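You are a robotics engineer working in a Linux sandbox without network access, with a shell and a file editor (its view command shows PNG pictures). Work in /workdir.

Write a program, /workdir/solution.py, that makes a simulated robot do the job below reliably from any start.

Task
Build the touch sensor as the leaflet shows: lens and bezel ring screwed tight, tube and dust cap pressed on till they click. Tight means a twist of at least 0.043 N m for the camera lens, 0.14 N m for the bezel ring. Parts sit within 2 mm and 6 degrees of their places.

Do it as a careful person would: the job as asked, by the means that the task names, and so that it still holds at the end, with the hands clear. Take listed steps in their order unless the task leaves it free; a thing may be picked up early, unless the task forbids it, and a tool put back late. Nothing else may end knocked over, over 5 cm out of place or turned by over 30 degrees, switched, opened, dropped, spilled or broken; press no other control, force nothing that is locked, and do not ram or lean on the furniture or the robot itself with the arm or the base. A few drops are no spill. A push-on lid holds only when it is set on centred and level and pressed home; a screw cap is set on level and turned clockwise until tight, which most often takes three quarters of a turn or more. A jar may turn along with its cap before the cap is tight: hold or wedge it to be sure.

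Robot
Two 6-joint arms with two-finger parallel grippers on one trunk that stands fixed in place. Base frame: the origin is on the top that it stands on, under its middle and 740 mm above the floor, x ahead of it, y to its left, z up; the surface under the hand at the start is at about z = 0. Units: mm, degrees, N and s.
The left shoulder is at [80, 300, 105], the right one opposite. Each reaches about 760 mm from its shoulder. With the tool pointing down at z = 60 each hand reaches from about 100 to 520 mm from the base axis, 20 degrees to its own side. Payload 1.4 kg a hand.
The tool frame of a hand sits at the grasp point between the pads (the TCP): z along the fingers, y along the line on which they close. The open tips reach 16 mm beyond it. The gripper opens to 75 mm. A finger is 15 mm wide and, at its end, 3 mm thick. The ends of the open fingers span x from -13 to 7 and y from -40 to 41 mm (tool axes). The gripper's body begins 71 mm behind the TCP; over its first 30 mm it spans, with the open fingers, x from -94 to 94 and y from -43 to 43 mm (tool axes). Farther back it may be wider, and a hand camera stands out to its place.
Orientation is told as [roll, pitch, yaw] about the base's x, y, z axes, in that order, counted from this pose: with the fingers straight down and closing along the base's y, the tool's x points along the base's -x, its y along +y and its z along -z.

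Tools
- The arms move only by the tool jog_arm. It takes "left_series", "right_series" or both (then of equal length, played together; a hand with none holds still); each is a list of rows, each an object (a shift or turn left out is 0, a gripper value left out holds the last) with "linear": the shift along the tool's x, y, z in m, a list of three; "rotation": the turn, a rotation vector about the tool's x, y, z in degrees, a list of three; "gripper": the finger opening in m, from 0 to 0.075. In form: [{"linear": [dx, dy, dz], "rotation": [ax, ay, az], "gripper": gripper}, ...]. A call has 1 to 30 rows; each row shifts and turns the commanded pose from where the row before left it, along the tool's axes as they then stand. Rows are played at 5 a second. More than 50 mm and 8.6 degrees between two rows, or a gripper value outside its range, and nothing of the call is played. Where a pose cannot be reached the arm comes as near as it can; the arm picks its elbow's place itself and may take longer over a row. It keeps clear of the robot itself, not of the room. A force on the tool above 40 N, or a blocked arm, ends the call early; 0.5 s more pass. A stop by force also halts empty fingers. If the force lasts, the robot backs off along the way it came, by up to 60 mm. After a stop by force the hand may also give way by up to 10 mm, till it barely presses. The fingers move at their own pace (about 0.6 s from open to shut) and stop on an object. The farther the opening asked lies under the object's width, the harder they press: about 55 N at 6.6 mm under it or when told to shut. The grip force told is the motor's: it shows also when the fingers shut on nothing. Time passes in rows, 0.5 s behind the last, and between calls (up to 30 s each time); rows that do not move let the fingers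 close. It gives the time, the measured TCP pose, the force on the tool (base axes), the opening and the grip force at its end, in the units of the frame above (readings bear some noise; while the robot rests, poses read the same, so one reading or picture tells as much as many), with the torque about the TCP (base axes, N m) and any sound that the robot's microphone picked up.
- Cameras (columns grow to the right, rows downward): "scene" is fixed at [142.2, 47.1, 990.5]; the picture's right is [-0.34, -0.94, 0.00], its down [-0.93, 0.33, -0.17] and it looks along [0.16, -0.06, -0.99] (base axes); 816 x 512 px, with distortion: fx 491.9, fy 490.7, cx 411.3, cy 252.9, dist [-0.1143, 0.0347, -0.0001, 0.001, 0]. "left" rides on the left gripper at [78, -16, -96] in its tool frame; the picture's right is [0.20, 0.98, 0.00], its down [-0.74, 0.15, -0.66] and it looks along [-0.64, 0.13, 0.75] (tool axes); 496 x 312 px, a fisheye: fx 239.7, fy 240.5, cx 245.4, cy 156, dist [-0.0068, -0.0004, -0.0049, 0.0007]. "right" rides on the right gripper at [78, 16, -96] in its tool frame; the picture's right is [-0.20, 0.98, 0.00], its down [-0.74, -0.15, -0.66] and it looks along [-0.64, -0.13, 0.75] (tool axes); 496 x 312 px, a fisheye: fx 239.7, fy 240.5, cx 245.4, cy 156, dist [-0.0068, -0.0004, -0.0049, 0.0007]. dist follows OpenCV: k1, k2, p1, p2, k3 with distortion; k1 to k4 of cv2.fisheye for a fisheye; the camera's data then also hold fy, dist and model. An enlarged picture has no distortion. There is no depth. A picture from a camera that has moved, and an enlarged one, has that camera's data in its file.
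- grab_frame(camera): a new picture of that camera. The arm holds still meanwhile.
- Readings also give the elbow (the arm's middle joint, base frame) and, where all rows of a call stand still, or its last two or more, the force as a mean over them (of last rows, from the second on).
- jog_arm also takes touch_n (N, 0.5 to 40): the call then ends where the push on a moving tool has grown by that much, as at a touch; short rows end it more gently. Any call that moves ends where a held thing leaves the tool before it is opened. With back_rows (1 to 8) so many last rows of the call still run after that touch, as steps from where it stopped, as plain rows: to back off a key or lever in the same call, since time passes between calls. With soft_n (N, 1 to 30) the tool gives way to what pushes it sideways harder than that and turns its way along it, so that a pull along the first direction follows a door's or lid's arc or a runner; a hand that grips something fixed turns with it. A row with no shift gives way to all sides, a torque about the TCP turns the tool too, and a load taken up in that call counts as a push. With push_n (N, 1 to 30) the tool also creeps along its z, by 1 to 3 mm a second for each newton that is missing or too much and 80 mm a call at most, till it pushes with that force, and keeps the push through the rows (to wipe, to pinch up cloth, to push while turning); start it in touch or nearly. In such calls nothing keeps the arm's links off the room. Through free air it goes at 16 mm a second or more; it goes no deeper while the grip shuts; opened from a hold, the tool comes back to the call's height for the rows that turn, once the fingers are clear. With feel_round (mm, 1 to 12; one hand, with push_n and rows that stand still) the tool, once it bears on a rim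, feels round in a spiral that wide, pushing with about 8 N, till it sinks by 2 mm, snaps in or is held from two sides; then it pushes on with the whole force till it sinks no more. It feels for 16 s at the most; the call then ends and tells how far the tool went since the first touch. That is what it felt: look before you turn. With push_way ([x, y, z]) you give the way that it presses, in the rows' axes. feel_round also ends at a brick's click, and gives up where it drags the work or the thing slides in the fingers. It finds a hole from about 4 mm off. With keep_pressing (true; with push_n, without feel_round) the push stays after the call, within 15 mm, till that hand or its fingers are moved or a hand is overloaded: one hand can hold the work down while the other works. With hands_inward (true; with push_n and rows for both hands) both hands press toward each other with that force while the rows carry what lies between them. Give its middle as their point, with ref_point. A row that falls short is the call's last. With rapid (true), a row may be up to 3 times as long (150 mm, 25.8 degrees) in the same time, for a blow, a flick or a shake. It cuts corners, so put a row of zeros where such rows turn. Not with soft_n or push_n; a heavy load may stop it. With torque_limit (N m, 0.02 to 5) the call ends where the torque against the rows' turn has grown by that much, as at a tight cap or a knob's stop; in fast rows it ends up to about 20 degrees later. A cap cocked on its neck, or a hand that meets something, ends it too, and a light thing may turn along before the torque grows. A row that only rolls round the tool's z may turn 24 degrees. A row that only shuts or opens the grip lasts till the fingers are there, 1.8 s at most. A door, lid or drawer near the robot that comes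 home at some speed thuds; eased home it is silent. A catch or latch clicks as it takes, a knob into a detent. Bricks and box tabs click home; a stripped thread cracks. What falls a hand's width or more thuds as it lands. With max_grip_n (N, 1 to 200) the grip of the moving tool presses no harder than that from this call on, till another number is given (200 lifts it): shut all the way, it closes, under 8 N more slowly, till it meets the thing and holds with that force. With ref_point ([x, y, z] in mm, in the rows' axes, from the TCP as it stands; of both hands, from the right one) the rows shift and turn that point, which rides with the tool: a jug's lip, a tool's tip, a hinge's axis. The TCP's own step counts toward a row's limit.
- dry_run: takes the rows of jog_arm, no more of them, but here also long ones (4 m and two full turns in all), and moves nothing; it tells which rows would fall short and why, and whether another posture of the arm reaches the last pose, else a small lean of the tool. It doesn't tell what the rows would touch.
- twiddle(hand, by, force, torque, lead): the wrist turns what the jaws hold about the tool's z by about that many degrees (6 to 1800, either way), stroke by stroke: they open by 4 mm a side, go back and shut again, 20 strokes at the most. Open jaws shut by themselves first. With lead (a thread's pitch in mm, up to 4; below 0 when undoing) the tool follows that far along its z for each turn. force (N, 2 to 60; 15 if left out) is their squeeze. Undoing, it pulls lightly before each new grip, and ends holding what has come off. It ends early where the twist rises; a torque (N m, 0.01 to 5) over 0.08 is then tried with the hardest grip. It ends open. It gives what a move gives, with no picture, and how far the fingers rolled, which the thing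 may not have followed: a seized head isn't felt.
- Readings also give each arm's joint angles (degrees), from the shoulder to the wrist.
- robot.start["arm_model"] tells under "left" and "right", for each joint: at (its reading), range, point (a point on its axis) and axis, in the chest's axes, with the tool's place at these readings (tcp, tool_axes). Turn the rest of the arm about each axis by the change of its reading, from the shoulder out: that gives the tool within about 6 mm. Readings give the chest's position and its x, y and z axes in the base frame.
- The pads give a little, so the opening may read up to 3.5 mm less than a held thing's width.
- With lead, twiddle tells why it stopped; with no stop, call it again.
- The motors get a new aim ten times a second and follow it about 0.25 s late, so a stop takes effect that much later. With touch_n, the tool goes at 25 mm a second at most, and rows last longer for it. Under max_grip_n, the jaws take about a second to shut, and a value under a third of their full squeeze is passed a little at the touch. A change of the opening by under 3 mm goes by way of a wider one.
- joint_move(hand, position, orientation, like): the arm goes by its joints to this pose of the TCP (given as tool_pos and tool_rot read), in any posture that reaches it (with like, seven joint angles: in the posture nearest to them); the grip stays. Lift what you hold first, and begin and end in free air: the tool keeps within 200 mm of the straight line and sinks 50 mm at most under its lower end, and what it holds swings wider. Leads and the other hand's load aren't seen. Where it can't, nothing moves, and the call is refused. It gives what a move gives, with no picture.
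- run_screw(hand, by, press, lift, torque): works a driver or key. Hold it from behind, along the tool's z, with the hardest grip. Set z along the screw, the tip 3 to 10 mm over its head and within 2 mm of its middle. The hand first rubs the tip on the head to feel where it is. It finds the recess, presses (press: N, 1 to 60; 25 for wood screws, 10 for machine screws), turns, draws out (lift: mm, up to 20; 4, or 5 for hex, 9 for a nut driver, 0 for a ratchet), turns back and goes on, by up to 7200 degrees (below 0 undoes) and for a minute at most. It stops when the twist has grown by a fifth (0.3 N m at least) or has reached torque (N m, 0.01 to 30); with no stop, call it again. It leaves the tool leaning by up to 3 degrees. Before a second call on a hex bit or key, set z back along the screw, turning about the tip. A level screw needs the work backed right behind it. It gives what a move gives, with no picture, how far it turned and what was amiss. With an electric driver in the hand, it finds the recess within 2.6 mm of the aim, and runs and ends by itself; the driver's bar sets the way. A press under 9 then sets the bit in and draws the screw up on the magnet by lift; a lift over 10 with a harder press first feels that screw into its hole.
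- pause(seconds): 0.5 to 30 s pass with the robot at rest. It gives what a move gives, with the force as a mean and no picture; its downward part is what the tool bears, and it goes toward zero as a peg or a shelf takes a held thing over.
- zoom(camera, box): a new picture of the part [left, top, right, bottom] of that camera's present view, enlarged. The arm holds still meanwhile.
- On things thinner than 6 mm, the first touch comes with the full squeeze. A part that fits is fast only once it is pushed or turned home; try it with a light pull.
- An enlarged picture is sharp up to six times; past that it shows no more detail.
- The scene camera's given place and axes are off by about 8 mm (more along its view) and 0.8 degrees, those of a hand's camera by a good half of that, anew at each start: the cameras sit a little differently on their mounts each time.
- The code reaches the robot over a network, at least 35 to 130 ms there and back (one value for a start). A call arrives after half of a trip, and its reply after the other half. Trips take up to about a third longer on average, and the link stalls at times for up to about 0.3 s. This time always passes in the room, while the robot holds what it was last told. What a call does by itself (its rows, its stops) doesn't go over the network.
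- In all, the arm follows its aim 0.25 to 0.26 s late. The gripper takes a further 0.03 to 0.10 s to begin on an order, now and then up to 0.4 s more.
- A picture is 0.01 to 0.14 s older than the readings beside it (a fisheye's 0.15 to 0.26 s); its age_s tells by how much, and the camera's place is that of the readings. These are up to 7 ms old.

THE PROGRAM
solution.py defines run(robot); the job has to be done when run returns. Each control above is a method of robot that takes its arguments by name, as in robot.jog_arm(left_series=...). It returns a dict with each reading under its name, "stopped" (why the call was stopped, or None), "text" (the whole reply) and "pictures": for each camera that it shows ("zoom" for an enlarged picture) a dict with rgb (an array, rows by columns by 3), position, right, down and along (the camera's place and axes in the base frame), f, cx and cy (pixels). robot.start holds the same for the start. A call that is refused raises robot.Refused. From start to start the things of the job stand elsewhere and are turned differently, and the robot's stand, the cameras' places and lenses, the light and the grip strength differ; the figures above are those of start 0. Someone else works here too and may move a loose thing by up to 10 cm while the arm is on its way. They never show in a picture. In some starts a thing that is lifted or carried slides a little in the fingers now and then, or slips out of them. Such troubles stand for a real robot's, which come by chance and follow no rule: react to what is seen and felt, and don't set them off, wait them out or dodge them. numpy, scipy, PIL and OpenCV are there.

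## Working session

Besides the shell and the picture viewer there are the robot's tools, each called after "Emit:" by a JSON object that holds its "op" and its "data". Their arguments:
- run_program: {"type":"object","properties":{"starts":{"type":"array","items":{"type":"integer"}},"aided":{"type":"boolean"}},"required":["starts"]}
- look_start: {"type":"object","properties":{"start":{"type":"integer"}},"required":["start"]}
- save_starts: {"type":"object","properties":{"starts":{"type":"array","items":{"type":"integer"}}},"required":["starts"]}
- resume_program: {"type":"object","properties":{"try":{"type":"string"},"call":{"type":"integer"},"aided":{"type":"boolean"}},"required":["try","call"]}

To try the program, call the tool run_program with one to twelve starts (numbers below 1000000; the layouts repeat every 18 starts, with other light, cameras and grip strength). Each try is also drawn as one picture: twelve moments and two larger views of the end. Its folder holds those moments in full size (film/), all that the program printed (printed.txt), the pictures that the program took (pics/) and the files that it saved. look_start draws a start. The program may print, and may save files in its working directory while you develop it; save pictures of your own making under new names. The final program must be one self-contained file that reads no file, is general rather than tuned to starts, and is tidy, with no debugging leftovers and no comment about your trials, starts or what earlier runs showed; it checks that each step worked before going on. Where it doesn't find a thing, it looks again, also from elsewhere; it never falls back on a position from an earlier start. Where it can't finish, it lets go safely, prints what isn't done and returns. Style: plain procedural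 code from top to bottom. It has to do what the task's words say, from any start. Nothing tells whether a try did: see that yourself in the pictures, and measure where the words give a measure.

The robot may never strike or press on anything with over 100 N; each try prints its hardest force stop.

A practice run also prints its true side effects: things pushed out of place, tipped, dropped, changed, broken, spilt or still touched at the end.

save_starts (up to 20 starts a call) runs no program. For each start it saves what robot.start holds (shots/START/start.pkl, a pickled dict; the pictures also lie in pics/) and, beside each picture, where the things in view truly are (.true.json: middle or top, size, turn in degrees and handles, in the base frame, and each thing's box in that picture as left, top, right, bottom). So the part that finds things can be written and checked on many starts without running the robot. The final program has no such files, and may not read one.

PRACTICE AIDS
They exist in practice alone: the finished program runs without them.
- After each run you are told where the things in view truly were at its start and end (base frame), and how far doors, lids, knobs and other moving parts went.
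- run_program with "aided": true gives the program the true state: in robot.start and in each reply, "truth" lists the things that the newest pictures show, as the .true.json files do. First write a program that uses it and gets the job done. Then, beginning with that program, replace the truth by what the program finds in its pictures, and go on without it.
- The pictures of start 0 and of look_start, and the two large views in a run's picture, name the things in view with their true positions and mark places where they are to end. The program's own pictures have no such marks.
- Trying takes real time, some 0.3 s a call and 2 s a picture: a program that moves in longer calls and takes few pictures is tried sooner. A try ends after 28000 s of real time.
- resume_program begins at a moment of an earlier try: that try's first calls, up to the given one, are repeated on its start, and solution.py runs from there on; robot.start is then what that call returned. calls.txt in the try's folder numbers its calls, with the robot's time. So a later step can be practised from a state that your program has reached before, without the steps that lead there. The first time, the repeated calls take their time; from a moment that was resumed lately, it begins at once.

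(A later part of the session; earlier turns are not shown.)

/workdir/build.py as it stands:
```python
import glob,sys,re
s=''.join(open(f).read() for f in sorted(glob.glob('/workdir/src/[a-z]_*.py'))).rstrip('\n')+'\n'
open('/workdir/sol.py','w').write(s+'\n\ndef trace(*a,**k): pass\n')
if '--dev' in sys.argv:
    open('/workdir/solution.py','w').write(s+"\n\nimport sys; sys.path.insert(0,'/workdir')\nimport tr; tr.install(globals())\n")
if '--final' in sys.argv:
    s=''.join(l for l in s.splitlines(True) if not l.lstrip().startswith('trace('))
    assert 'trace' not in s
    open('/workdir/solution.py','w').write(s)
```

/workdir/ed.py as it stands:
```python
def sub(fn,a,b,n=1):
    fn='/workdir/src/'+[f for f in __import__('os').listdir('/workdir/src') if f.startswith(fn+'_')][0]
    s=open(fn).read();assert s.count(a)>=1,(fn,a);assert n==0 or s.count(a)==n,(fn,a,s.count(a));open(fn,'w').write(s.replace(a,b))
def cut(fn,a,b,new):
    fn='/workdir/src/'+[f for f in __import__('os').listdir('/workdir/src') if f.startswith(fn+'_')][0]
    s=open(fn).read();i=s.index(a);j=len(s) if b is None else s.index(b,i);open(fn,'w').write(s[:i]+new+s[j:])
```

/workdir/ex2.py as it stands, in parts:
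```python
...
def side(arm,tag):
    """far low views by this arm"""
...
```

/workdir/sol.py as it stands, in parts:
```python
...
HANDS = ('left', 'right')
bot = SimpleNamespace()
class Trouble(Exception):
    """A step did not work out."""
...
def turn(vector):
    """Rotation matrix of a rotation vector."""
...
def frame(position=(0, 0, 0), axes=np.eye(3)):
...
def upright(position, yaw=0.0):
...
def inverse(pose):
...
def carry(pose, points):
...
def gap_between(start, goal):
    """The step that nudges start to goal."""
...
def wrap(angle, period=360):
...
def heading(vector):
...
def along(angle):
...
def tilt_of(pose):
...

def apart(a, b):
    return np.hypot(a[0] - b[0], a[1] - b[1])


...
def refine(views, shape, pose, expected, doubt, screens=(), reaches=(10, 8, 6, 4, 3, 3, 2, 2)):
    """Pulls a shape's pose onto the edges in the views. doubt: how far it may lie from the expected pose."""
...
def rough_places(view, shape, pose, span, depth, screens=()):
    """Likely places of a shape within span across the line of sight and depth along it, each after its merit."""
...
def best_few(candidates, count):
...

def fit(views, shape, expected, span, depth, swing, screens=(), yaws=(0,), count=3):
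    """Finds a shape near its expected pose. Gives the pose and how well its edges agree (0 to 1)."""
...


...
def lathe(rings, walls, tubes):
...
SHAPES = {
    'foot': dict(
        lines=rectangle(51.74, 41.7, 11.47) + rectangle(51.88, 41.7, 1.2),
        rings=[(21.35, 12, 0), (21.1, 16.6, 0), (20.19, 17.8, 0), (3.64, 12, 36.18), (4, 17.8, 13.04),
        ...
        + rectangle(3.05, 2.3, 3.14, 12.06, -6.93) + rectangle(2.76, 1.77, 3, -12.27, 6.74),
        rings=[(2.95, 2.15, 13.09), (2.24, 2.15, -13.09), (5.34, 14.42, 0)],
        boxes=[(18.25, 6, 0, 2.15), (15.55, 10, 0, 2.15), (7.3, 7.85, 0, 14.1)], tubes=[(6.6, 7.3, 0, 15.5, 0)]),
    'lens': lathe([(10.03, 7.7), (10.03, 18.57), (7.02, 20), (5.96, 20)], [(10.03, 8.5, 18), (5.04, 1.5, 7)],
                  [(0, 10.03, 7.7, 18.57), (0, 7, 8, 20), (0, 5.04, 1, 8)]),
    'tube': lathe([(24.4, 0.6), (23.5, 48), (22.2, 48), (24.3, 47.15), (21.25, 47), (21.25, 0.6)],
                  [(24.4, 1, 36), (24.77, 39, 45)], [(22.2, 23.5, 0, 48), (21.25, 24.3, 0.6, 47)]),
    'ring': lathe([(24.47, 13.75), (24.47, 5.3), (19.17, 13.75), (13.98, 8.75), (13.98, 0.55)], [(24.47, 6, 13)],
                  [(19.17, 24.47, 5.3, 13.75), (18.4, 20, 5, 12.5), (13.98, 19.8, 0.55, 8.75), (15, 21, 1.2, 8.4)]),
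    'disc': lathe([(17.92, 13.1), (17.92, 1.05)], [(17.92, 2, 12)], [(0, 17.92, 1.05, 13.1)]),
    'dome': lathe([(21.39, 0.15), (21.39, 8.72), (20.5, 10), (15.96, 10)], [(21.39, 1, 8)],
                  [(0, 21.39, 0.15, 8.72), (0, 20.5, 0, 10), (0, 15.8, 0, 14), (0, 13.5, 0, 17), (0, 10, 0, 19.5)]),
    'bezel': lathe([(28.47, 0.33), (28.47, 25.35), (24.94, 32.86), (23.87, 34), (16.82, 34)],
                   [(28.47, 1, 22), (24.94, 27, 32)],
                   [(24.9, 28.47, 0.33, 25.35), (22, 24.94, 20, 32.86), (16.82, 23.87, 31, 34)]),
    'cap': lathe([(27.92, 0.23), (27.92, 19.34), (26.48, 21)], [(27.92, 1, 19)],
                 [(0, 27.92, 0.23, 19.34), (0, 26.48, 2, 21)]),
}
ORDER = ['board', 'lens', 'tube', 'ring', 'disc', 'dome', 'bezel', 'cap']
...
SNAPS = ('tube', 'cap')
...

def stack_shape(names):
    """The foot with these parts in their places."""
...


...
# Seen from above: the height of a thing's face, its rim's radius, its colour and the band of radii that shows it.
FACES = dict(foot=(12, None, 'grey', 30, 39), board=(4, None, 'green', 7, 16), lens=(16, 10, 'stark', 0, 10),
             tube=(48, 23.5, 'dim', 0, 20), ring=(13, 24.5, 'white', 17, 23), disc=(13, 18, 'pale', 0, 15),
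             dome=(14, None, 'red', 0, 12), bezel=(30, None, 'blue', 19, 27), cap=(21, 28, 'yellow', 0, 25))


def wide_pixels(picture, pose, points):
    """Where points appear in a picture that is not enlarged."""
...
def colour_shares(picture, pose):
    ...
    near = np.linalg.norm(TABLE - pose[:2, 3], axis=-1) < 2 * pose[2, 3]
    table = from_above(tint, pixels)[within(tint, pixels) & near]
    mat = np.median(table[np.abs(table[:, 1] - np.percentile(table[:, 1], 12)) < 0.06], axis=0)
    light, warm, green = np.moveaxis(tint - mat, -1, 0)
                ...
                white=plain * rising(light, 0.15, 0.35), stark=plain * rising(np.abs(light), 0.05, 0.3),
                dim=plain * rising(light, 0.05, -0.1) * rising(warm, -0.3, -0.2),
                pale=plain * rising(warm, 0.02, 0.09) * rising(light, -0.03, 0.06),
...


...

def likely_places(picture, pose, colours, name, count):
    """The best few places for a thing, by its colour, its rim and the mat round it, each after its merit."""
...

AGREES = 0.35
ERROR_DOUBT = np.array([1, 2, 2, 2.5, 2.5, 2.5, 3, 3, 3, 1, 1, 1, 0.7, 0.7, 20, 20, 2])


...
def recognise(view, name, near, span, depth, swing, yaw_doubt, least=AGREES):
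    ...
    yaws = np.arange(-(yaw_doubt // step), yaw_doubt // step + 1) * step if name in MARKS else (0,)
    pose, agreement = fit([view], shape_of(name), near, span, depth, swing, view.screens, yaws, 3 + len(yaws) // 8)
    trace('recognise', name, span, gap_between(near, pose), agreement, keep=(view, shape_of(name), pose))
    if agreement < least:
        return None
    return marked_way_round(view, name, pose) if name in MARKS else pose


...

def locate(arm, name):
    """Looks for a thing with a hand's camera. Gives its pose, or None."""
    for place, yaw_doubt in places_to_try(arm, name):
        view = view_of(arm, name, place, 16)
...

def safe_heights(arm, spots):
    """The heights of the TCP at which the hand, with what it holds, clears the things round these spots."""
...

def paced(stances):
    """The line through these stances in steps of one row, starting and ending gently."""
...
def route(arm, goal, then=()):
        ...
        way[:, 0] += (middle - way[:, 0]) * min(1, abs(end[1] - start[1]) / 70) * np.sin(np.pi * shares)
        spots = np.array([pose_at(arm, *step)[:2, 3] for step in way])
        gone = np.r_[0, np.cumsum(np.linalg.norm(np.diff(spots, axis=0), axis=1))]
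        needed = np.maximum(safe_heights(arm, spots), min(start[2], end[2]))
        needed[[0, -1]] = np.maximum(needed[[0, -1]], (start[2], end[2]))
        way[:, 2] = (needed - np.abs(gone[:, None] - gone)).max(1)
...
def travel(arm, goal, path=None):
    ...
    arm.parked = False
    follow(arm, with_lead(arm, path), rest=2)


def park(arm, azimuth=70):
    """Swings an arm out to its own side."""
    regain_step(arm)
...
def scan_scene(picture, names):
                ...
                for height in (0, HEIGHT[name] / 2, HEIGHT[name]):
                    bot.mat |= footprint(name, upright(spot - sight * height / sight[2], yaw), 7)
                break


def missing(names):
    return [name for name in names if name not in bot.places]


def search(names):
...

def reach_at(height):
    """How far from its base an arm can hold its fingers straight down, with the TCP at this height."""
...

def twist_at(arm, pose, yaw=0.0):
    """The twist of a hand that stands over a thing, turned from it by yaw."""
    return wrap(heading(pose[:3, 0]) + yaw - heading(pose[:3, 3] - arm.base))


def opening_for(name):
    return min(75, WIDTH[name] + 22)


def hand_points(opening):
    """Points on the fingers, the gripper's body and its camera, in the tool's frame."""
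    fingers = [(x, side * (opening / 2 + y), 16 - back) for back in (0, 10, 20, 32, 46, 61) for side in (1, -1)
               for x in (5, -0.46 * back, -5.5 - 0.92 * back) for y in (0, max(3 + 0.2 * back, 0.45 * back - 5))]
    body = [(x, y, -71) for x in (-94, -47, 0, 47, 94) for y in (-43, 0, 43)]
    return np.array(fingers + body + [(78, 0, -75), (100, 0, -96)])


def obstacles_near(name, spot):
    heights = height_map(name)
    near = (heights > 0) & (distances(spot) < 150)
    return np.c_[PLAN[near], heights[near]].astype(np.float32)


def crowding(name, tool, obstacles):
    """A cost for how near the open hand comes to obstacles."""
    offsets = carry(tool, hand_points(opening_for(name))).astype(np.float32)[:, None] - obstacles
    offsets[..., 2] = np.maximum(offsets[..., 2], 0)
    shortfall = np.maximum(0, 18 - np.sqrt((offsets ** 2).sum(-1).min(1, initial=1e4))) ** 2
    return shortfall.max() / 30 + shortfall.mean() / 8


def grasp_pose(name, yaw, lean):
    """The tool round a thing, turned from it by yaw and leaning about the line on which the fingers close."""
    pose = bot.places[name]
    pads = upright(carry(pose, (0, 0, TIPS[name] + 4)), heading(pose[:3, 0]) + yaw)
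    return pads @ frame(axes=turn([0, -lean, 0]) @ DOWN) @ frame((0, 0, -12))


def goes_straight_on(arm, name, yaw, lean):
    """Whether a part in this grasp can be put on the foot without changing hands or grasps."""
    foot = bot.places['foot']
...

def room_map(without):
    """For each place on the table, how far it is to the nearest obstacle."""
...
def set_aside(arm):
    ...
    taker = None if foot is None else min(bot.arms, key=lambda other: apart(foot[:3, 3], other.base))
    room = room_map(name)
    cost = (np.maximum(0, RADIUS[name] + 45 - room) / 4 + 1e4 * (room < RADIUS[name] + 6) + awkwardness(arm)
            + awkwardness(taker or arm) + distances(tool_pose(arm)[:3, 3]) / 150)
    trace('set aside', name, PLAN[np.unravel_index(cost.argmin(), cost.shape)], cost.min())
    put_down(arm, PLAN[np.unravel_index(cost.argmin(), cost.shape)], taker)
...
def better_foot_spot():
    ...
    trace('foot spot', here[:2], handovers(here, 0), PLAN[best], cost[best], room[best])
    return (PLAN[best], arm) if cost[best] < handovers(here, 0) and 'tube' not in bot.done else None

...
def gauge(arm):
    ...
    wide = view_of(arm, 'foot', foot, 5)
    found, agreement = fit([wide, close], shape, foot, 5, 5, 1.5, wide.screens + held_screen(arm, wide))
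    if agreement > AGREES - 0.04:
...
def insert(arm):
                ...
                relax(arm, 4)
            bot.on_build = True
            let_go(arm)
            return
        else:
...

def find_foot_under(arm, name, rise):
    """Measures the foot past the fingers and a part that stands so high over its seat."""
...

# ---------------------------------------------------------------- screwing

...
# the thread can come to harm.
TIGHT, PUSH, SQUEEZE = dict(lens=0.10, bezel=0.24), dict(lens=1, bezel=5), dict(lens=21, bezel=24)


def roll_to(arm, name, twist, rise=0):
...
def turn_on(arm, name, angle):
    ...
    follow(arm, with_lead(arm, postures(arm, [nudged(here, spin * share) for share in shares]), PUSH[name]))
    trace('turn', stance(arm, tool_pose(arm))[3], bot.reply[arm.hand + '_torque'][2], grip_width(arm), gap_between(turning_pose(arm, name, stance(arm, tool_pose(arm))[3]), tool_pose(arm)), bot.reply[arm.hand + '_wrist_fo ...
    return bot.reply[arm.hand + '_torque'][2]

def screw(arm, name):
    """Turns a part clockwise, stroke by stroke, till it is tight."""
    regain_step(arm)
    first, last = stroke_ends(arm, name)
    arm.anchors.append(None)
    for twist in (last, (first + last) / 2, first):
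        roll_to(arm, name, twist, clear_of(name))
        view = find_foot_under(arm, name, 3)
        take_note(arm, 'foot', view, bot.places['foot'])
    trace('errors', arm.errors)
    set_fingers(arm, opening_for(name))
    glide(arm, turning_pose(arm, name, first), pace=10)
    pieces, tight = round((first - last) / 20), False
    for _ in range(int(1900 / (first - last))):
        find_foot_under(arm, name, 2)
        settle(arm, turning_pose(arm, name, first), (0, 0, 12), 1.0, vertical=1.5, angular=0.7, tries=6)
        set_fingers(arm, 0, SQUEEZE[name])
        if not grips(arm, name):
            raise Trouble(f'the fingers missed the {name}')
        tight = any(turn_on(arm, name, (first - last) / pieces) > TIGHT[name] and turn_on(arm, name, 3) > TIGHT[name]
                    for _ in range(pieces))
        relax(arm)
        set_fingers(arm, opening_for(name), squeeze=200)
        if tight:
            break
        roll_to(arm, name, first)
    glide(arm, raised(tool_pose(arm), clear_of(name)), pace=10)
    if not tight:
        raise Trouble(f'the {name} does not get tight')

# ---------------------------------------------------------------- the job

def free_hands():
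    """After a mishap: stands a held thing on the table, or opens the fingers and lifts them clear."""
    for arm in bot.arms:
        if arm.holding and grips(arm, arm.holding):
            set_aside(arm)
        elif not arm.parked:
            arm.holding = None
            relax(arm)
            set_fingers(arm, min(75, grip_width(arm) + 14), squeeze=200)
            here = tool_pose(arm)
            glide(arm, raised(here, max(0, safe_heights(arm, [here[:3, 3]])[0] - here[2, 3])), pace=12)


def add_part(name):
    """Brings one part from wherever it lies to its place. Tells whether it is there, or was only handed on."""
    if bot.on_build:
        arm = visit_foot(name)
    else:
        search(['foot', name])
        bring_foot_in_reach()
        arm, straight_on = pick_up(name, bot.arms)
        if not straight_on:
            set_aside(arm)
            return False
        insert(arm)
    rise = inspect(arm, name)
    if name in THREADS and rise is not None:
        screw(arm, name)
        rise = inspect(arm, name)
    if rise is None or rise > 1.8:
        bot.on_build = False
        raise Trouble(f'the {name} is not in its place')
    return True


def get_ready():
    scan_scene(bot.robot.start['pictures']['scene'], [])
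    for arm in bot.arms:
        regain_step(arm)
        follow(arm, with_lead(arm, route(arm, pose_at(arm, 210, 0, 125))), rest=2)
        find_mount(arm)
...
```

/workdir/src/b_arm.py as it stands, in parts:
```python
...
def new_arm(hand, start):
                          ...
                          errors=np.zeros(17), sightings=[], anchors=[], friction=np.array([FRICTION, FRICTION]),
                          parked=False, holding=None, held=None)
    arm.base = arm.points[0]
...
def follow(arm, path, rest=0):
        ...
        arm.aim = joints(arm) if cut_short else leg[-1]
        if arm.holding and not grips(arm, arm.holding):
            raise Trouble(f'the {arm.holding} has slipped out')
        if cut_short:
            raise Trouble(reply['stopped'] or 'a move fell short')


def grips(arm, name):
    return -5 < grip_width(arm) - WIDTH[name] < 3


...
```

View /workdir/pics/m.png

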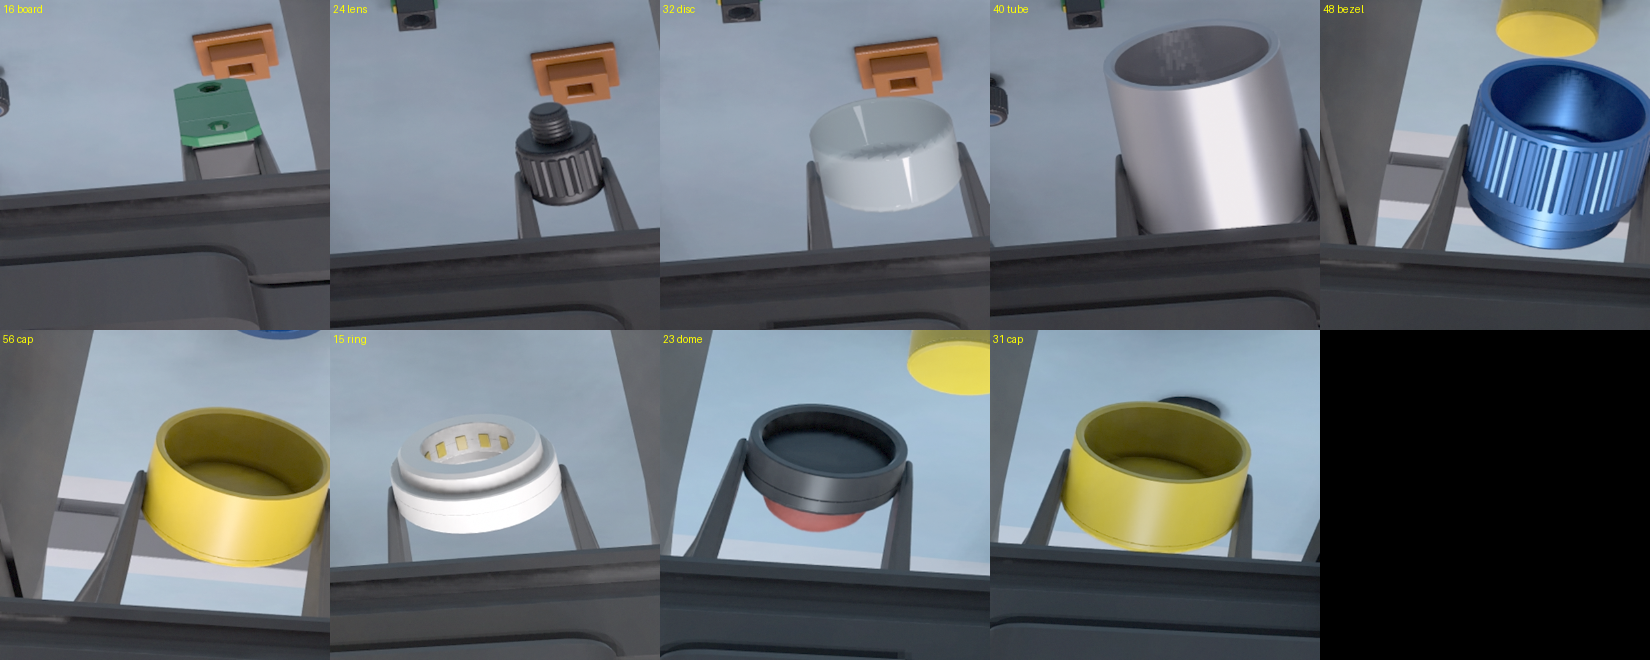

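```bash
cd /workdir && mkdir -p old && cp -r src old/src_017 && cat > e1.py <<'E'
from ed import *
# ---- base
sub('a','''def apart(a, b):''','''def yaw_of(pose):
    """A thing's yaw, told by the more level of its x and y axes."""
    return heading(pose[:3, 0]) if abs(pose[2, 0]) <= abs(pose[2, 1]) else heading(pose[:3, 1]) - 90


def apart(a, b):''')
# ---- arm
sub('b','parked=False, holding=None, held=None)','parked=False, holding=None, held=None, width=0)')
sub('b','''        if arm.holding and not grips(arm, arm.holding):
            raise Trouble(f'the {arm.holding} has slipped out')
        if cut_short:
            raise Trouble(reply['stopped'] or 'a move fell short')


def grips(arm, name):
    return -5 < grip_width(arm) - WIDTH[name] < 3
''','''        if arm.holding and not grips(arm, arm.width):
            raise Trouble(f'the {arm.holding} has slipped out')
        if cut_short:
            raise Trouble(reply['stopped'] or 'a move fell short')


def grips(arm, width):
    return -5 < grip_width(arm) - width < 3
''')
# ---- fit
cut('c','def fit(',None,'''def fit(views, shape, guesses, span, depth, swing, screens=(), count=3):
    """Finds a shape near one of some guessed poses. Gives the pose and how well its edges agree (0 to 1)."""
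    doubt = [max(span, depth)] * 3 + [swing, swing, swing + 2]
    starts = [(merit, start, guess) for guess in guesses
              for merit, start in rough_places(views[0], shape, guess, span, depth, screens)]
    found = [refine(views, shape, start, guess, doubt, screens) for _, start, guess in best_few(starts, count)]
    return max(found, key=lambda pair: pair[1], default=(guesses[0], 0.0))

''')
# ---- shapes
sub('d','rings=[(2.95, 2.15, 13.09), (2.24, 2.15, -13.09), (5.34, 14.42, 0)],',
        'rings=[(2.95, 2.15, 13.09), (2.24, 2.15, -13.09), (2.95, 0, 13.09), (2.24, 0, -13.09), (5.34, 14.42, 0)],')
sub('d',"'lens': lathe([(10.03, 7.7), (10.03, 18.57), (7.02, 20), (5.96, 20)], [(10.03, 8.5, 18), (5.04, 1.5, 7)],\n                  [(0, 10.03, 7.7, 18.57), (0, 7, 8, 20), (0, 5.04, 1, 8)]),",
        "'lens': lathe([(10.03, 7.7), (10.03, 18.57), (7.02, 20), (5.96, 20), (4.8, 0.5)],\n                  [(10.03, 8.5, 18), (5.04, 1.5, 7)], [(0, 10.03, 7.7, 18.57), (0, 7, 8, 20), (0, 5.04, 0.5, 8)]),")
sub('d',"'ring': lathe([(24.47, 13.75), (24.47, 5.3), (19.17, 13.75), (13.98, 8.75), (13.98, 0.55)], [(24.47, 6, 13)],\n",
        "'ring': lathe([(24.47, 13.75), (24.47, 5.3), (19.17, 13.75), (13.98, 8.75), (13.98, 0.55), (20.5, 0.55)],\n                  [(24.47, 6, 13)],\n")
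sub('d',"(20.5, 10), (15.96, 10)], [(21.39, 1, 8)],","(20.5, 10), (15.96, 10), (18.4, 0.15)], [(21.39, 1, 8)],")
sub('d',"(23.87, 34), (16.82, 34)],","(23.87, 34), (16.82, 34), (25.4, 0.33)],")
sub('d',"(26.48, 21)], [(27.92, 1, 19)],\n                 [(0, 27.92, 0.23, 19.34), (0, 26.48, 2, 21)]),",
        "(26.48, 21), (25.2, 0.23), (25.2, 18.5)], [(27.92, 1, 19)],\n                 [(25.2, 27.92, 0.23, 19.34), (0, 26.48, 18.5, 21)]),")
cut('d','def stack_shape(',None,'''def stack_shape(seats):
    """The foot with some parts on it, each at its height."""
    shape = {kind: list(items) for kind, items in SHAPES['foot'].items()}
    for name, height in seats.items():
        for kind, items in lifted(SHAPES[name], height).items():
            shape[kind] += items
    return shape


def shape_of(name):
    return stack_shape(bot.seats) if name == 'foot' else SHAPES[name]


def height_of(name):
    return max([HEIGHT[name]] + [seat + HEIGHT[part] for part, seat in bot.seats.items() if name == 'foot'])


def hull(name):
    """Points all round a thing."""
    shape = shape_of(name)
    rims = [outer * along(angle) + (x, 0, z)
            for _, outer, *ends, x in shape['tubes'] for z in ends for angle in range(0, 360, 30)]
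    corners = [(x * a, y * b, z) for x, y, *ends in shape.get('boxes', ()) for z in ends
               for a in (1, -1) for b in (1, -1)]
    return np.array(rims + corners + [(0, 0, 0), (0, 0, height_of(name))])


def middle_of(name, pose):
    return carry(pose, (0, 0, height_of(name) / 2))


def lying_poses(name, spot):
    """The poses in which a thing may have come to rest on a spot."""
    poses, points = [], hull(name)
    for tilt in range(0, 91 if name == 'disc' else 181, 30):
        rolls = range(0, 180, 15 if tilt % 180 == 0 else 90) if name == 'board' else (0,)
        for yaw in range(0, 360, 30 if tilt % 120 == 30 else 18) if tilt % 180 else (0,):
            for roll in rolls:
                pose = upright(spot, yaw) @ frame(axes=turn([0, tilt, 0]) @ turn([0, 0, roll]))
                base = np.r_[middle_of(name, pose)[:2], carry(pose, points)[:, 2].min()]
                poses.append(frame(spot - base) @ pose)
    return poses

''')
# ---- find
sub('e',"""cap=(21, 28, 'yellow', 0, 25))
""","""cap=(21, 28, 'yellow', 0, 25))
# The further colours that a thing may show when it has fallen over.
FLANKS = dict(board=['dark'], tube=['stark', 'grey'], dome=['dark'])
""")
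sub('e',"lens=(16, 10, 'stark', 0, 10)","lens=(16, 10, 'stark', 0, 10)")
sub('e',"""    table = from_above(tint, pixels)[within(tint, pixels) & near]
""","""    seen = within(tint, pixels) & near
    table = from_above(tint, pixels)[seen] if seen.any() else tint.reshape(-1, 3)
""")
sub('e',"""                dim=plain""","""                dark=plain * rising(light, -0.6, -1), dim=plain""")
cut('e','def likely_places(',None,'''def likely_places(picture, pose, colours, name, count, fallen=False):
    """The best few places for a thing, by its colour, its rim and the mat round it, each after its merit."""
    height, rim, colour, inner, outer = FACES[name]
    shown, ground = colours[colour], colours['mat']
    if fallen:
        height, rim, inner, outer = HEIGHT[name] / 2, None, 0, 0.8 * RADIUS[name]
        shown = np.max([colours['dark'] if name == 'lens' else shown]
                       + [colours[flank] for flank in FLANKS.get(name, ())], axis=0)
        ground = np.maximum(ground, 0.8 * colours['grey'])
    pixels = table_pixels(picture, pose, height)
    merit = band_mean(from_above(shown, pixels), inner, outer) * within(picture['rgb'], pixels)
    merit *= 0.15 + band_mean(from_above(ground, pixels), RADIUS[name] + 6, RADIUS[name] + 16) ** 2
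    if rim:
        merit *= 0.2 + rim_share(from_above(picture['rgb'], pixels), rim)
    if fallen:
        merit /= 1 + (np.linalg.norm(TABLE - bot.lost_at[:2], axis=-1) / 200) ** 2
        others = [(place[:2, 3], RADIUS[other]) for other, place in bot.places.items() if other not in (name, 'foot')]
        for spot, radius in others + bot.ruled_out:
            merit[np.linalg.norm(TABLE - spot, axis=-1) < radius + 4] = 0
    places = []
    for _ in range(count):
        cell = np.unravel_index(merit.argmax(), merit.shape)
        places.append((merit[cell], upright((*TABLE[cell], 0))))
        merit[np.linalg.norm(TABLE - TABLE[cell], axis=-1) < RADIUS[name] + 10] = 0
    return places

''')
# ---- look
sub('f','''    pose, agreement = fit([view], shape_of(name), near, span, depth, swing, view.screens, yaws, 3 + len(yaws) // 8)
''','''    guesses = [near @ upright((0, 0, 0), yaw) for yaw in yaws]
    pose, agreement = fit([view], shape_of(name), guesses, span, depth, swing, view.screens, 3 + len(yaws) // 8)
''')
sub('f','''    return marked_way_round(view, name, pose) if name in MARKS else pose
''','''    return marked_way_round(view, name, pose) if name in MARKS and tilt_of(pose) < LEVEL else pose


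def recognise_fallen(view, name, spot):
    """The pose of a thing that may lie any way up near a spot, or None. In doubt it is taken to stand upright."""
    guesses, found = lying_poses(name, spot), []
    for tilt in range(0, 181, 30):
        alike = [guess for guess in guesses if abs(tilt_of(guess) - tilt) < 1]
        if alike:
            pose, agreement = fit([view], SHAPES[name], alike, 11, 14, 8, view.screens, 4)
            found.append((agreement + 0.03 * (tilt_of(pose) < LEVEL), pose))
    agreement, pose = best_few(found, 1)[0]
    trace('fallen', name, spot, [f'{tilt_of(p):.0f}:{a:.2f}' for a, p in found], keep=(view, SHAPES[name], pose))
    if agreement < AGREES + 0.03:
        return None
    if name not in MARKS:
        return pose @ upright((0, 0, 0), heading(pose[2]))
    return marked_way_round(view, name, pose) if tilt_of(pose) < LEVEL else pose
''')
sub('f','AGREES = 0.35\n','AGREES = 0.35\nLEVEL = 10      # a thing that tilts more has fallen over or leans on something\n')
sub('f','''def locate(arm, name):
    """Looks for a thing with a hand's camera. Gives its pose, or None."""
''','''def locate_fallen(arm, name):
    """Looks for a thing that may have fallen, on the table and then on the build. Gives its pose, or None."""
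    believed, foot = middle_of(name, bot.places.get(name, tool_pose(arm))), bot.places.get('foot')
    picture, camera = ask('grab_frame', camera=arm.hand)['pictures'][arm.hand], tool_pose(arm) @ arm.mount
    places = likely_places(picture, camera, colour_shares(picture, camera), name, 5, fallen=True)
    spots = [place[:3, 3] for merit, place in places if merit > 0.06 and apart(place[:3, 3], believed) < 110]
    if foot is not None and apart(foot[:3, 3], believed) < 45:
        spots.insert(0, carry(foot, (0, 0, ENTRY[name] - 2)))
    for spot in spots[:4]:
        view = view_of(arm, name, frame(spot), 16)
        pose = recognise_fallen(view, name, spot)
        if pose is not None:
            bot.fallen, bot.places[name], bot.scene_places[name] = None, pose, None
            return pose
    bot.ruled_out.append((believed[:2], 16))
    return None


def locate(arm, name):
    """Looks for a thing with a hand's camera. Gives its pose, or None."""
    if name == bot.fallen:
        return locate_fallen(arm, name)
''')
# ---- travel
cut('g','def safe_heights(','def paced(','''def hand_points(opening):
    """Points on the fingers, the gripper's body and its camera, in the tool's frame."""
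    fingers = [(x, side * (opening / 2 + y), 16 - back) for back in (0, 10, 20, 32, 46, 61) for side in (1, -1)
               for x in (5, -0.46 * back, -5.5 - 0.92 * back) for y in (0, max(3 + 0.2 * back, 0.45 * back - 5))]
    body = [(x, y, -71) for x in (-94, -70, -40, 0, 40, 70, 94) for y in (-43, -21, 0, 21, 43)]
    return np.array(fingers + body + [(78, 0, -75), (100, 0, -96)])


def safe_heights(arm, poses):
    """The heights of the TCP at which the hand in these poses, with what it holds, clears the things round it."""
    points, floor, gap = hand_points(grip_width(arm)), 52, 20
    if arm.holding:
        points = np.vstack([points, carry(arm.held, hull(arm.holding))])
        floor, gap = 22, 30 if arm.holding == 'foot' else 16
    heights = cv2.dilate(height_map(), cv2.getStructuringElement(cv2.MORPH_ELLIPSE, (19, 19)))
    places = np.array([carry(pose, points) - (0, 0, pose[2, 3]) for pose in poses])
    cells = np.clip(np.int_((places[..., :2] - PLAN[0, 0]) / (2 * CELL) + 0.5), 0, np.subtract(heights.shape, 1))
    return (np.maximum(heights[cells[..., 0], cells[..., 1]], floor) + gap - places[..., 2]).max(1)


''')
sub('g','''        spots = np.array([pose_at(arm, *step)[:2, 3] for step in way])
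        gone = np.r_[0, np.cumsum(np.linalg.norm(np.diff(spots, axis=0), axis=1))]
        needed = np.maximum(safe_heights(arm, spots), min(start[2], end[2]))
''','''        poses = np.array([pose_at(arm, *step) for step in way])
        gone = np.r_[0, np.cumsum(np.linalg.norm(np.diff(poses[:, :2, 3], axis=0), axis=1))]
        needed = np.maximum(safe_heights(arm, poses), min(start[2], end[2]))
''')
sub('g','''    follow(arm, with_lead(arm, path), rest=2)


def park''','''    follow(arm, with_lead(arm, path), rest=2)
    regain_step(arm)


def park''')
sub('g','''                    bot.mat |= footprint(name, upright(spot - sight * height / sight[2], yaw), 7)
                break
''','''                    bot.mat |= footprint(name, upright(spot - sight * height / sight[2], yaw), 7)
                break
        if name == bot.fallen and name not in bot.places:
            merit, place = likely_places(picture, camera, colours, name, 1, fallen=True)[0]
            trace('scene fallen', name, place[:2, 3], merit)
            if merit > 0.08:
                bot.places[name], bot.scene_places[name] = place, None
''')
# ---- handle
cut('h','def twist_at(','def room_map(','''def twist_at(arm, pose, yaw=0.0):
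    """The twist of a hand that stands over a thing, turned from it by yaw."""
    return wrap(yaw_of(pose) + yaw - heading(pose[:3, 3] - arm.base))


def opening_for(width):
    return min(75, width + 22)


def obstacles_near(name, spot):
    heights = height_map(name)
    near = (heights > 0) & (distances(spot) < 170)
    return np.c_[PLAN[near], heights[near]].astype(np.float32)


def crowding(tool, width, obstacles):
    """A cost for how near the open hand comes to obstacles."""
    offsets = carry(tool, hand_points(opening_for(width))).astype(np.float32)[:, None] - obstacles
    offsets[..., 2] = np.maximum(offsets[..., 2], 0)
    shortfall = np.maximum(0, 18 - np.sqrt((offsets ** 2).sum(-1).min(1, initial=1e4))) ** 2
    return shortfall.max() / 30 + shortfall.mean() / 8


def new_grasp(name, arm, yaw, lean):
    """A way to take a thing: the hand is turned from it by yaw, and leans about the line on which it closes."""
    tilt, width, tips = tilt_of(bot.places[name]), WIDTH[name], TIPS[name]
    if name == 'board' and tilt > 50:
        width, tips = 36.5 if yaw % 180 else 20, -3
    for part in ('tube', 'bezel'):
        if name == 'foot' and part in bot.done:
            width, tips = WIDTH[part], SEAT[part] + TIPS[part]
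    return SimpleNamespace(name=name, arm=arm, yaw=yaw, lean=lean, width=width, tips=tips, level=tilt < LEVEL,
                           twist=twist_at(arm, bot.places[name], yaw))


def grasp_pose(grasp, over=None):
    """The tool round the thing, or with its fingertips so far over the thing's top."""
    pose = bot.places[grasp.name]
    pads = upright(carry(pose, (0, 0, grasp.tips + 4)), yaw_of(pose) + grasp.yaw)
    tool = pads @ frame(axes=turn([0, -grasp.lean, 0]) @ DOWN) @ frame((0, 0, -12 if grasp.level else -9))
    heights, lowest = carry(pose, hull(grasp.name))[:, 2], carry(tool, hand_points(grasp.width))[:, 2].min()
    return raised(tool, max(0, heights.min() + 2.5 - lowest) if over is None else heights.max() + over - lowest)


def goes_straight_on(grasp):
    """Whether a part in this grasp can be put on the foot without changing hands or grasps."""
    if grasp.name == 'foot' or not grasp.level or abs(grasp.lean) > 12:
        return False
    foot = bot.places['foot']
    fits = grasp.name != 'board' or (grasp.yaw % 180 == 0 and abs(twist_at(grasp.arm, foot, grasp.yaw)) < 110)
    return fits and can_build(grasp.arm, grasp.name, foot[:3, 3])


def grasp_cost(grasp, obstacles):
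    arm, pose, tool = grasp.arm, bot.places[grasp.name], grasp_pose(grasp)
    distance, skew = apart(pose[:3, 3], arm.base), tilt_of(inverse(pose) @ tool @ frame(axes=DOWN))
    cost = (crowding(tool, grasp.width, obstacles) + skew / (8 if grasp.level else 12) + 0.6 * (grasp.twist / 90) ** 2
            + max(0, distance - 400) / 40 + distance / 500 + 0.3 * arm.parked)
    if grasp.name != 'foot':
        cost += 6 * (not goes_straight_on(grasp)) + apart(bot.places['foot'][:3, 3], arm.base) / 200
    return cost + 4 * sum(tried.arm is arm and abs(tried.twist - grasp.twist) < 20 and tried.lean == grasp.lean
                          for tried in bot.failed_grasps)


def grasps(name, arms):
    """All ways to take a thing, the best first. One that has fallen over is taken so that it can be set upright."""
    pose, options = bot.places[name], []
    for arm in arms:
        if LEVEL < tilt_of(pose) < 180 - LEVEL:
            yaws = (0, 180) if abs(pose[2, 1]) < abs(pose[2, 0]) else (90, 270)
        else:
            yaws = (0, 90, 180, 270) if name == 'board' else np.arange(-112, 113, 16) - twist_at(arm, pose)
        leans = np.arange(-24, 25, 12) if tilt_of(pose) < LEVEL else np.linspace(-MOST_LEAN, MOST_LEAN, 7)
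        options += [new_grasp(name, arm, yaw, lean) for yaw in yaws for lean in leans
                    if apart(pose[:3, 3], arm.base) < 620 and abs(twist_at(arm, pose, yaw)) < 115]
    obstacles = obstacles_near(name, pose[:3, 3])
    return sorted(options, key=lambda grasp: grasp_cost(grasp, obstacles))


def go_over(name, arms):
    """Brings an open hand over a thing, ready for the best grasp that it can get to."""
    for grasp in grasps(name, arms):
        arm, tool = grasp.arm, grasp_pose(grasp)
        if not in_reach(arm, frame(8 * along(heading(tool[:3, 3] - arm.base))) @ raised(tool, 5)):
            continue
        make_way_for(arm)
        if grip_width(arm) < 70:
            set_fingers(arm, 75)
        above = grasp_pose(grasp, over=45)
        above[2, 3] = max(above[2, 3], safe_heights(arm, [tool])[0])
        path = route(arm, above, [raised(tool, 25), tool])
        trace('grasp', name, arm.hand, 'cost', grasp_cost(grasp, obstacles_near(name, tool[:3, 3])), 'twist', grasp.twist, 'lean', grasp.lean, path is not None)
        if path:
            travel(arm, above, path)
            return grasp
    raise Trouble(f'no hand can get to the {name}')


def note_held(arm, tool, pose):
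    """Keeps where a thing sits in the fingers. A round one is counted as having the hand's yaw."""
    arm.held = inverse(tool) @ pose
    if arm.holding not in MARKS:
        arm.held = arm.held @ upright((0, 0, 0), heading(arm.held[1, :3]) - 90)


def measure_held(arm, screens=()):
    name, shape = arm.holding, shape_of(arm.holding)
    view = hand_view(arm, (tool_pose(arm) @ arm.held)[:3, 3], RADIUS[name] + 18 + 0.3 * HEIGHT[name])
    for span in (4, 12):
        pose, agreement = fit([view], shape, [view.tool @ arm.held], span, span, span, view.screens + list(screens))
        trace('held', name, gap_between(view.tool @ arm.held, pose), agreement, keep=(view, shape, pose))
        if agreement > AGREES:
            note_held(arm, view.tool, pose)
            return view
    raise Trouble(f'the {name} does not sit well in the fingers')


def get_set_over(name, arms):
    """Follows a thing with a hand till the hand stands over it, ready for a grasp."""
    for _ in range(5):
        believed, grasp = bot.places[name], go_over(name, arms)
        pose = locate(grasp.arm, name)
        if pose is None:
            del bot.places[name]
            raise Trouble(f'the {name} is not where it was')
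        step = gap_between(tool_pose(grasp.arm), grasp_pose(grasp))
        if (np.hypot(*step[:2]) < 18 and abs(step[5]) < 15 and pose[:3, 2] @ believed[:3, 2] > 0.95
                and grasp.level == (tilt_of(pose) < LEVEL)):
            return grasp
    raise Trouble(f'the hand does not get over the {name}')


def pick_up(name, arms):
    """Takes a thing and gives the grasp."""
    grasp = get_set_over(name, arms)
    arm = grasp.arm
    bot.failed_grasps.append(grasp)
    if opening_for(grasp.width) < 75:
        set_fingers(arm, opening_for(grasp.width))
    glide(arm, grasp_pose(grasp, over=10))
    look_again(arm, name, 8)
    glide(arm, raised(grasp_pose(grasp), 2), pace=10)
    pose = look_again(arm, name, 5)
    settle(arm, grasp_pose(grasp), (0, 0, 14), 1.0, vertical=1.3, angular=1.2, tries=6)
    if np.linalg.norm(gap_between(tool_pose(arm), grasp_pose(grasp))[:3]) > 5:
        raise Trouble(f'the fingers do not get round the {name}')
    set_fingers(arm, 0, GENTLY.get(name, 200))
    trace('closed', name, grip_width(arm))
    if not grips(arm, grasp.width):
        raise Trouble(f'the fingers missed the {name}')
    arm.holding, arm.width = name, grasp.width
    note_held(arm, tool_pose(arm), pose)
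    bot.failed_grasps.pop()
    bot.scene_places[name] = None
    del bot.places[name]
    glide(arm, raised(tool_pose(arm), 32 if name == 'foot' else 20))
    measure_held(arm)
    return grasp


def let_go(arm):
    """Opens the fingers and lifts them clear of the thing. Gives the thing's pose."""
    relax(arm, 2)
    tool, name, arm.holding = tool_pose(arm), arm.holding, None
    set_fingers(arm, opening_for(arm.width), squeeze=200)
    rise = carry(tool @ arm.held, hull(name))[:, 2].max() + 14 - carry(tool, (0, 0, 16))[2]
    glide(arm, raised(tool_pose(arm), rise), pace=10)
    return tool @ arm.held


def set_down_pose(arm):
    """The tool's pose, closing along y, that stands the held thing on the origin as upright as the hand can lean."""
    tool = upright((0, 0, 0), 90 - heading(inverse(arm.held)[:3, 1])) @ inverse(arm.held)
    lean = np.degrees(np.arctan2(tool[0, 2], -tool[2, 2]))
    tool = frame(axes=turn([0, lean - np.clip(lean, -MOST_LEAN, MOST_LEAN), 0])) @ tool
    lowest = min(carry(tool @ arm.held, hull(arm.holding))[:, 2].min(), carry(tool, hand_points(arm.width))[:, 2].min())
    return frame(-np.r_[middle_of(arm.holding, tool @ arm.held)[:2], lowest]) @ tool


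def put_down(arm, spot, taker=None):
    """Stands the held thing on the table, turned so that it is easy to take again."""
    name, options, over_origin = arm.holding, [], set_down_pose(arm)
    obstacles, tilt = obstacles_near(name, spot), tilt_of(over_origin @ arm.held)
    for twist in range(-105, 106, 15):
        tool = upright((*spot[:2], 0), heading(spot[:2] - arm.base[:2]) + twist) @ over_origin
        cost = crowding(tool, arm.width, obstacles) + (abs(abs(twist) - 90) / 20 if tilt > 15 else abs(twist) / 100)
        if name == 'board' and taker and tilt < 50:
            places = tool @ arm.held, bot.places['foot']
            twists = np.abs([[twist_at(taker, place, yaw) for place in places] for yaw in (0, 180)])
            cost += (twists.sum(1) / 100 + np.maximum(0, twists.max(1) - 90) / 2).min()
        options.append((-cost, tool))
    for _, tool in best_few(options, len(options)):
        above = raised(tool, 35 if name == 'foot' else 22)
        path = in_reach(arm, raised(tool, 10)) and route(arm, above, [tool])
        if path:
            travel(arm, above, path)
            for depth in (4, 9, 14):
                glide(arm, raised(tool, -depth), pace=6)
                trace('put down', name, tool_pose(arm)[2, 3] - tool[2, 3], 'tilt', tilt, 'twist', stance(arm, tool)[3])
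                if tool_pose(arm)[2, 3] > tool[2, 3] - depth + 3:
                    break
            if tilt_of(tool @ frame(axes=DOWN)) > 30:
                bot.fallen, bot.lost_at, bot.ruled_out = name, spot, []
            pose = let_go(arm)
            bot.places[name] = upright((*middle_of(name, pose)[:2], 0), yaw_of(pose))
            return
    raise Trouble(f'the {name} cannot be put down')


''')
sub('h','''def reach_at(height):''','''MOST_LEAN = 42      # any more, and the gripper's body would meet the table
GENTLY = dict(board=20, lens=20)    # the squeeze for the delicate parts


def reach_at(height):''')
sub('h','''    room = room_map(name)
    cost = (np.maximum(0, RADIUS[name] + 45 - room) / 4 + 1e4 * (room < RADIUS[name] + 6) + awkwardness(arm)
            + awkwardness(taker or arm) + distances(tool_pose(arm)[:3, 3]) / 150)
''','''    leaning = tilt_of(arm.held @ frame(axes=DOWN)) > 30
    room, wanted = room_map(name), 130 if leaning else RADIUS[name] + 45
    cost = (np.maximum(0, wanted - room) / 4 + 1e4 * (room < RADIUS[name] + 6) + awkwardness(arm)
            + awkwardness(arm if leaning else taker or arm) + distances(tool_pose(arm)[:3, 3]) / 150)
''')
sub('h',"if cost[best] < handovers(here, 0) and 'tube' not in bot.done else None","if cost[best] < handovers(here, 0) else None")
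# ---- build
sub('i',"fit([wide, close], shape, foot, 5,","fit([wide, close], shape, [foot], 5,")
sub('i','''            bot.on_build = True
            let_go(arm)
''','''            bot.seats[name], bot.turned = THREADS.get(name, SEAT[name]), 0
            let_go(arm)
''')
cut('i','def find_foot_under(','# ---------------------------------------------------------------- screwing','''def find_foot_under(arm):
    """Measures the whole build under the hand afresh."""
    view = view_of(arm, 'foot', bot.places['foot'], 12)
    pose = recognise(view, 'foot', bot.places['foot'], 12, 6, 1.5, 24, AGREES - 0.04)
    if pose is None:
        raise Trouble('the foot is no longer where it was seen')
    bot.places['foot'] = pose
    return view


def looks_seated(arm, name):
    """Whether the camera shows a part straight and at its height on the build."""
    find_foot_under(arm)
    foot, beneath = bot.places['foot'], {part: seat for part, seat in bot.seats.items() if part != name}
    seat = foot @ frame((0, 0, bot.seats[name]))
    view = view_of(arm, name, seat, 14)
    screens = view.screens + [(stack_shape(beneath), foot)]
    pose, agreement = fit([view], SHAPES[name], [raised(seat, 2)], 4, 5, 3, screens)
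    offset = inverse(seat) @ pose
    trace('inspect', name, offset[:3, 3], tilt_of(offset), agreement, keep=(view, SHAPES[name], pose))
    return agreement > AGREES and np.hypot(*offset[:2, 3]) < 2.5 and offset[2, 3] < 2.2 and tilt_of(offset) < 5


def inspect(arm, name):
    """Looks at a part that was let go on the build, in doubt from a second side. Tells whether it sits right."""
    if grip_width(arm) < 70:
        set_fingers(arm, 75)
    if looks_seated(arm, name):
        return True
    twist = stance(arm, tool_pose(arm))[3]
    roll_to(arm, name, twist - np.copysign(55, twist), clear_of(name) + 8)
    return looks_seated(arm, name)


''')
cut('i','def screw(',None,'''def screw(arm, name):
    """Turns a part clockwise, stroke by stroke, till it is tight."""
    regain_step(arm)
    first, last = stroke_ends(arm, name)
    arm.anchors.append(None)
    for twist in (last, (first + last) / 2, first):
        roll_to(arm, name, twist, clear_of(name))
        take_note(arm, 'foot', find_foot_under(arm), bot.places['foot'])
    trace('errors', arm.errors)
    set_fingers(arm, opening_for(WIDTH[name]))
    glide(arm, turning_pose(arm, name, first), pace=10)
    pieces, tight = round((first - last) / 20), False
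    for _ in range(int(1.6 * THREAD_TURN / (first - last))):
        find_foot_under(arm)
        settle(arm, turning_pose(arm, name, first), (0, 0, 12), 1.0, vertical=1.5, angular=0.7, tries=6)
        set_fingers(arm, 0, SQUEEZE[name])
        if not grips(arm, WIDTH[name]):
            raise Trouble(f'the fingers missed the {name}')
        tight = any(turn_on(arm, name, (first - last) / pieces) > TIGHT[name] and turn_on(arm, name, 7) > TIGHT[name]
                    for _ in range(pieces))
        relax(arm)
        set_fingers(arm, opening_for(WIDTH[name]), squeeze=200)
        if tight:
            break
        roll_to(arm, name, first)
    glide(arm, raised(tool_pose(arm), clear_of(name)), pace=10)
    if not tight:
        raise Trouble(f'the {name} does not get tight')
    bot.seats[name] = SEAT[name]
    if bot.turned < 0.85 * THREAD_TURN and not inspect(arm, name):
        raise Trouble(f'the {name} jams before it is home')

''')
sub('i',"""    trace('turn', stance""","""    bot.turned += angle
    bot.seats[name] = np.interp(bot.turned, (0, THREAD_TURN), (THREADS[name], SEAT[name]))
    trace('turn', stance""")
sub('i',"dict(lens=21, bezel=24)\n","dict(lens=21, bezel=24)\nTHREAD_TURN = 1090      # about how far both threads turn till they are home\n")
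# ---- main
cut('j','def free_hands(',None,'''def free_hands():
    """After a mishap: stands a held thing on the table, or opens the fingers and lifts them clear."""
    for arm in bot.arms:
        if arm.holding and grips(arm, arm.width):
            set_aside(arm)
        elif not arm.parked:
            if arm.holding:
                bot.lost_at, bot.ruled_out, arm.holding = tool_pose(arm)[:3, 3], [], None
            set_fingers(arm, min(75, grip_width(arm) + 14), squeeze=200)
            relax(arm)
            here = tool_pose(arm)
            glide(arm, raised(here, max(0, safe_heights(arm, [here])[0] - here[2, 3])), pace=12)


def add_part(name):
    """Brings one part from wherever it lies to its place. Tells whether it is there, or was only handed on."""
    if name in bot.seats:
        arm = visit_foot(name)
    else:
        search(['foot', name])
        bring_foot_in_reach()
        bot.lost_at = bot.places[name][:3, 3]
        grasp = pick_up(name, bot.arms)
        arm = grasp.arm
        if not goes_straight_on(grasp):
            set_aside(arm)
            return False
        insert(arm)
    if name not in SNAPS and bot.turned == 0 and not inspect(arm, name):
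        bot.places[name] = bot.places['foot'] @ frame((0, 0, bot.seats.pop(name)))
        raise Trouble(f'the {name} does not sit right')
    if name in THREADS:
        screw(arm, name)
    return True


def keep_trying(name):
    """Works on a part till it is in its place, or till there is no more hope. Tells whether it is."""
    bot.failed_grasps, bot.fallen, bot.ruled_out, mishap = [], None, [], False
    trace('=====', name, part=name)
    give_up_at = bot.reply['t'] + PATIENCE
    for _ in range(14):
        try:
            if mishap:
                free_hands()
            mishap = False
            if add_part(name):
                return True
        except (Trouble, bot.robot.Refused) as trouble:
            print(f'{name}: {trouble}')
            bot.fallen, mishap = name, True
        if bot.reply['t'] > give_up_at:
            break
    return False


def get_ready():
    scan_scene(bot.robot.start['pictures']['scene'], [])
    for arm in bot.arms:
        regain_step(arm)
        path = route(arm, pose_at(arm, 210, 0, 125))
        if path:
            follow(arm, with_lead(arm, path), rest=2)
        find_mount(arm)
    search(['foot'] + ORDER)


def run(robot):
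    bot.robot, bot.reply, bot.sounds = robot, robot.start, ''
    bot.arms = [new_arm(hand, robot.start) for hand in HANDS]
    bot.places, bot.scene_places, bot.seats, bot.done = {}, {}, {}, []
    bot.mat, bot.fallen, bot.lost_at = np.zeros(PLAN.shape[:2], bool), None, np.zeros(3)
    try:
        get_ready()
    except (Trouble, robot.Refused) as trouble:
        print(trouble)
    for name in ORDER:
        if not keep_trying(name):
            break
        bot.done.append(name)
    try:
        free_hands()
        make_way_for()
    except (Trouble, robot.Refused) as trouble:
        print(trouble)
    left = ORDER[len(bot.done):]
    print('Not done: ' + ', '.join(left) if left else 'The touch sensor is built.')
''')
sub('j','''def free_hands():''','''PATIENCE = 900      # seconds for one part


def free_hands():''')
E
python3 e1.py && python3 build.py --dev && python3 undef.py; cat undef.py | head -30
```

```text
unused ['run']
import sys,dis,builtins,types
import sol
G=vars(sol);used=set()
def walk(co,name):
    for i in dis.get_instructions(co):
        if i.opname in('LOAD_GLOBAL','LOAD_NAME'):
            used.add(i.argval)
            if i.argval not in G and not hasattr(builtins,i.argval): print('undefined',i.argval,'in',name)
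    for c in co.co_consts:
        if isinstance(c,types.CodeType): walk(c,name+'.'+c.co_name)
walk(compile(open('sol.py').read(),'sol','exec'),'')
print('unused',[k for k in G if k not in used and not k.startswith('__')])
```

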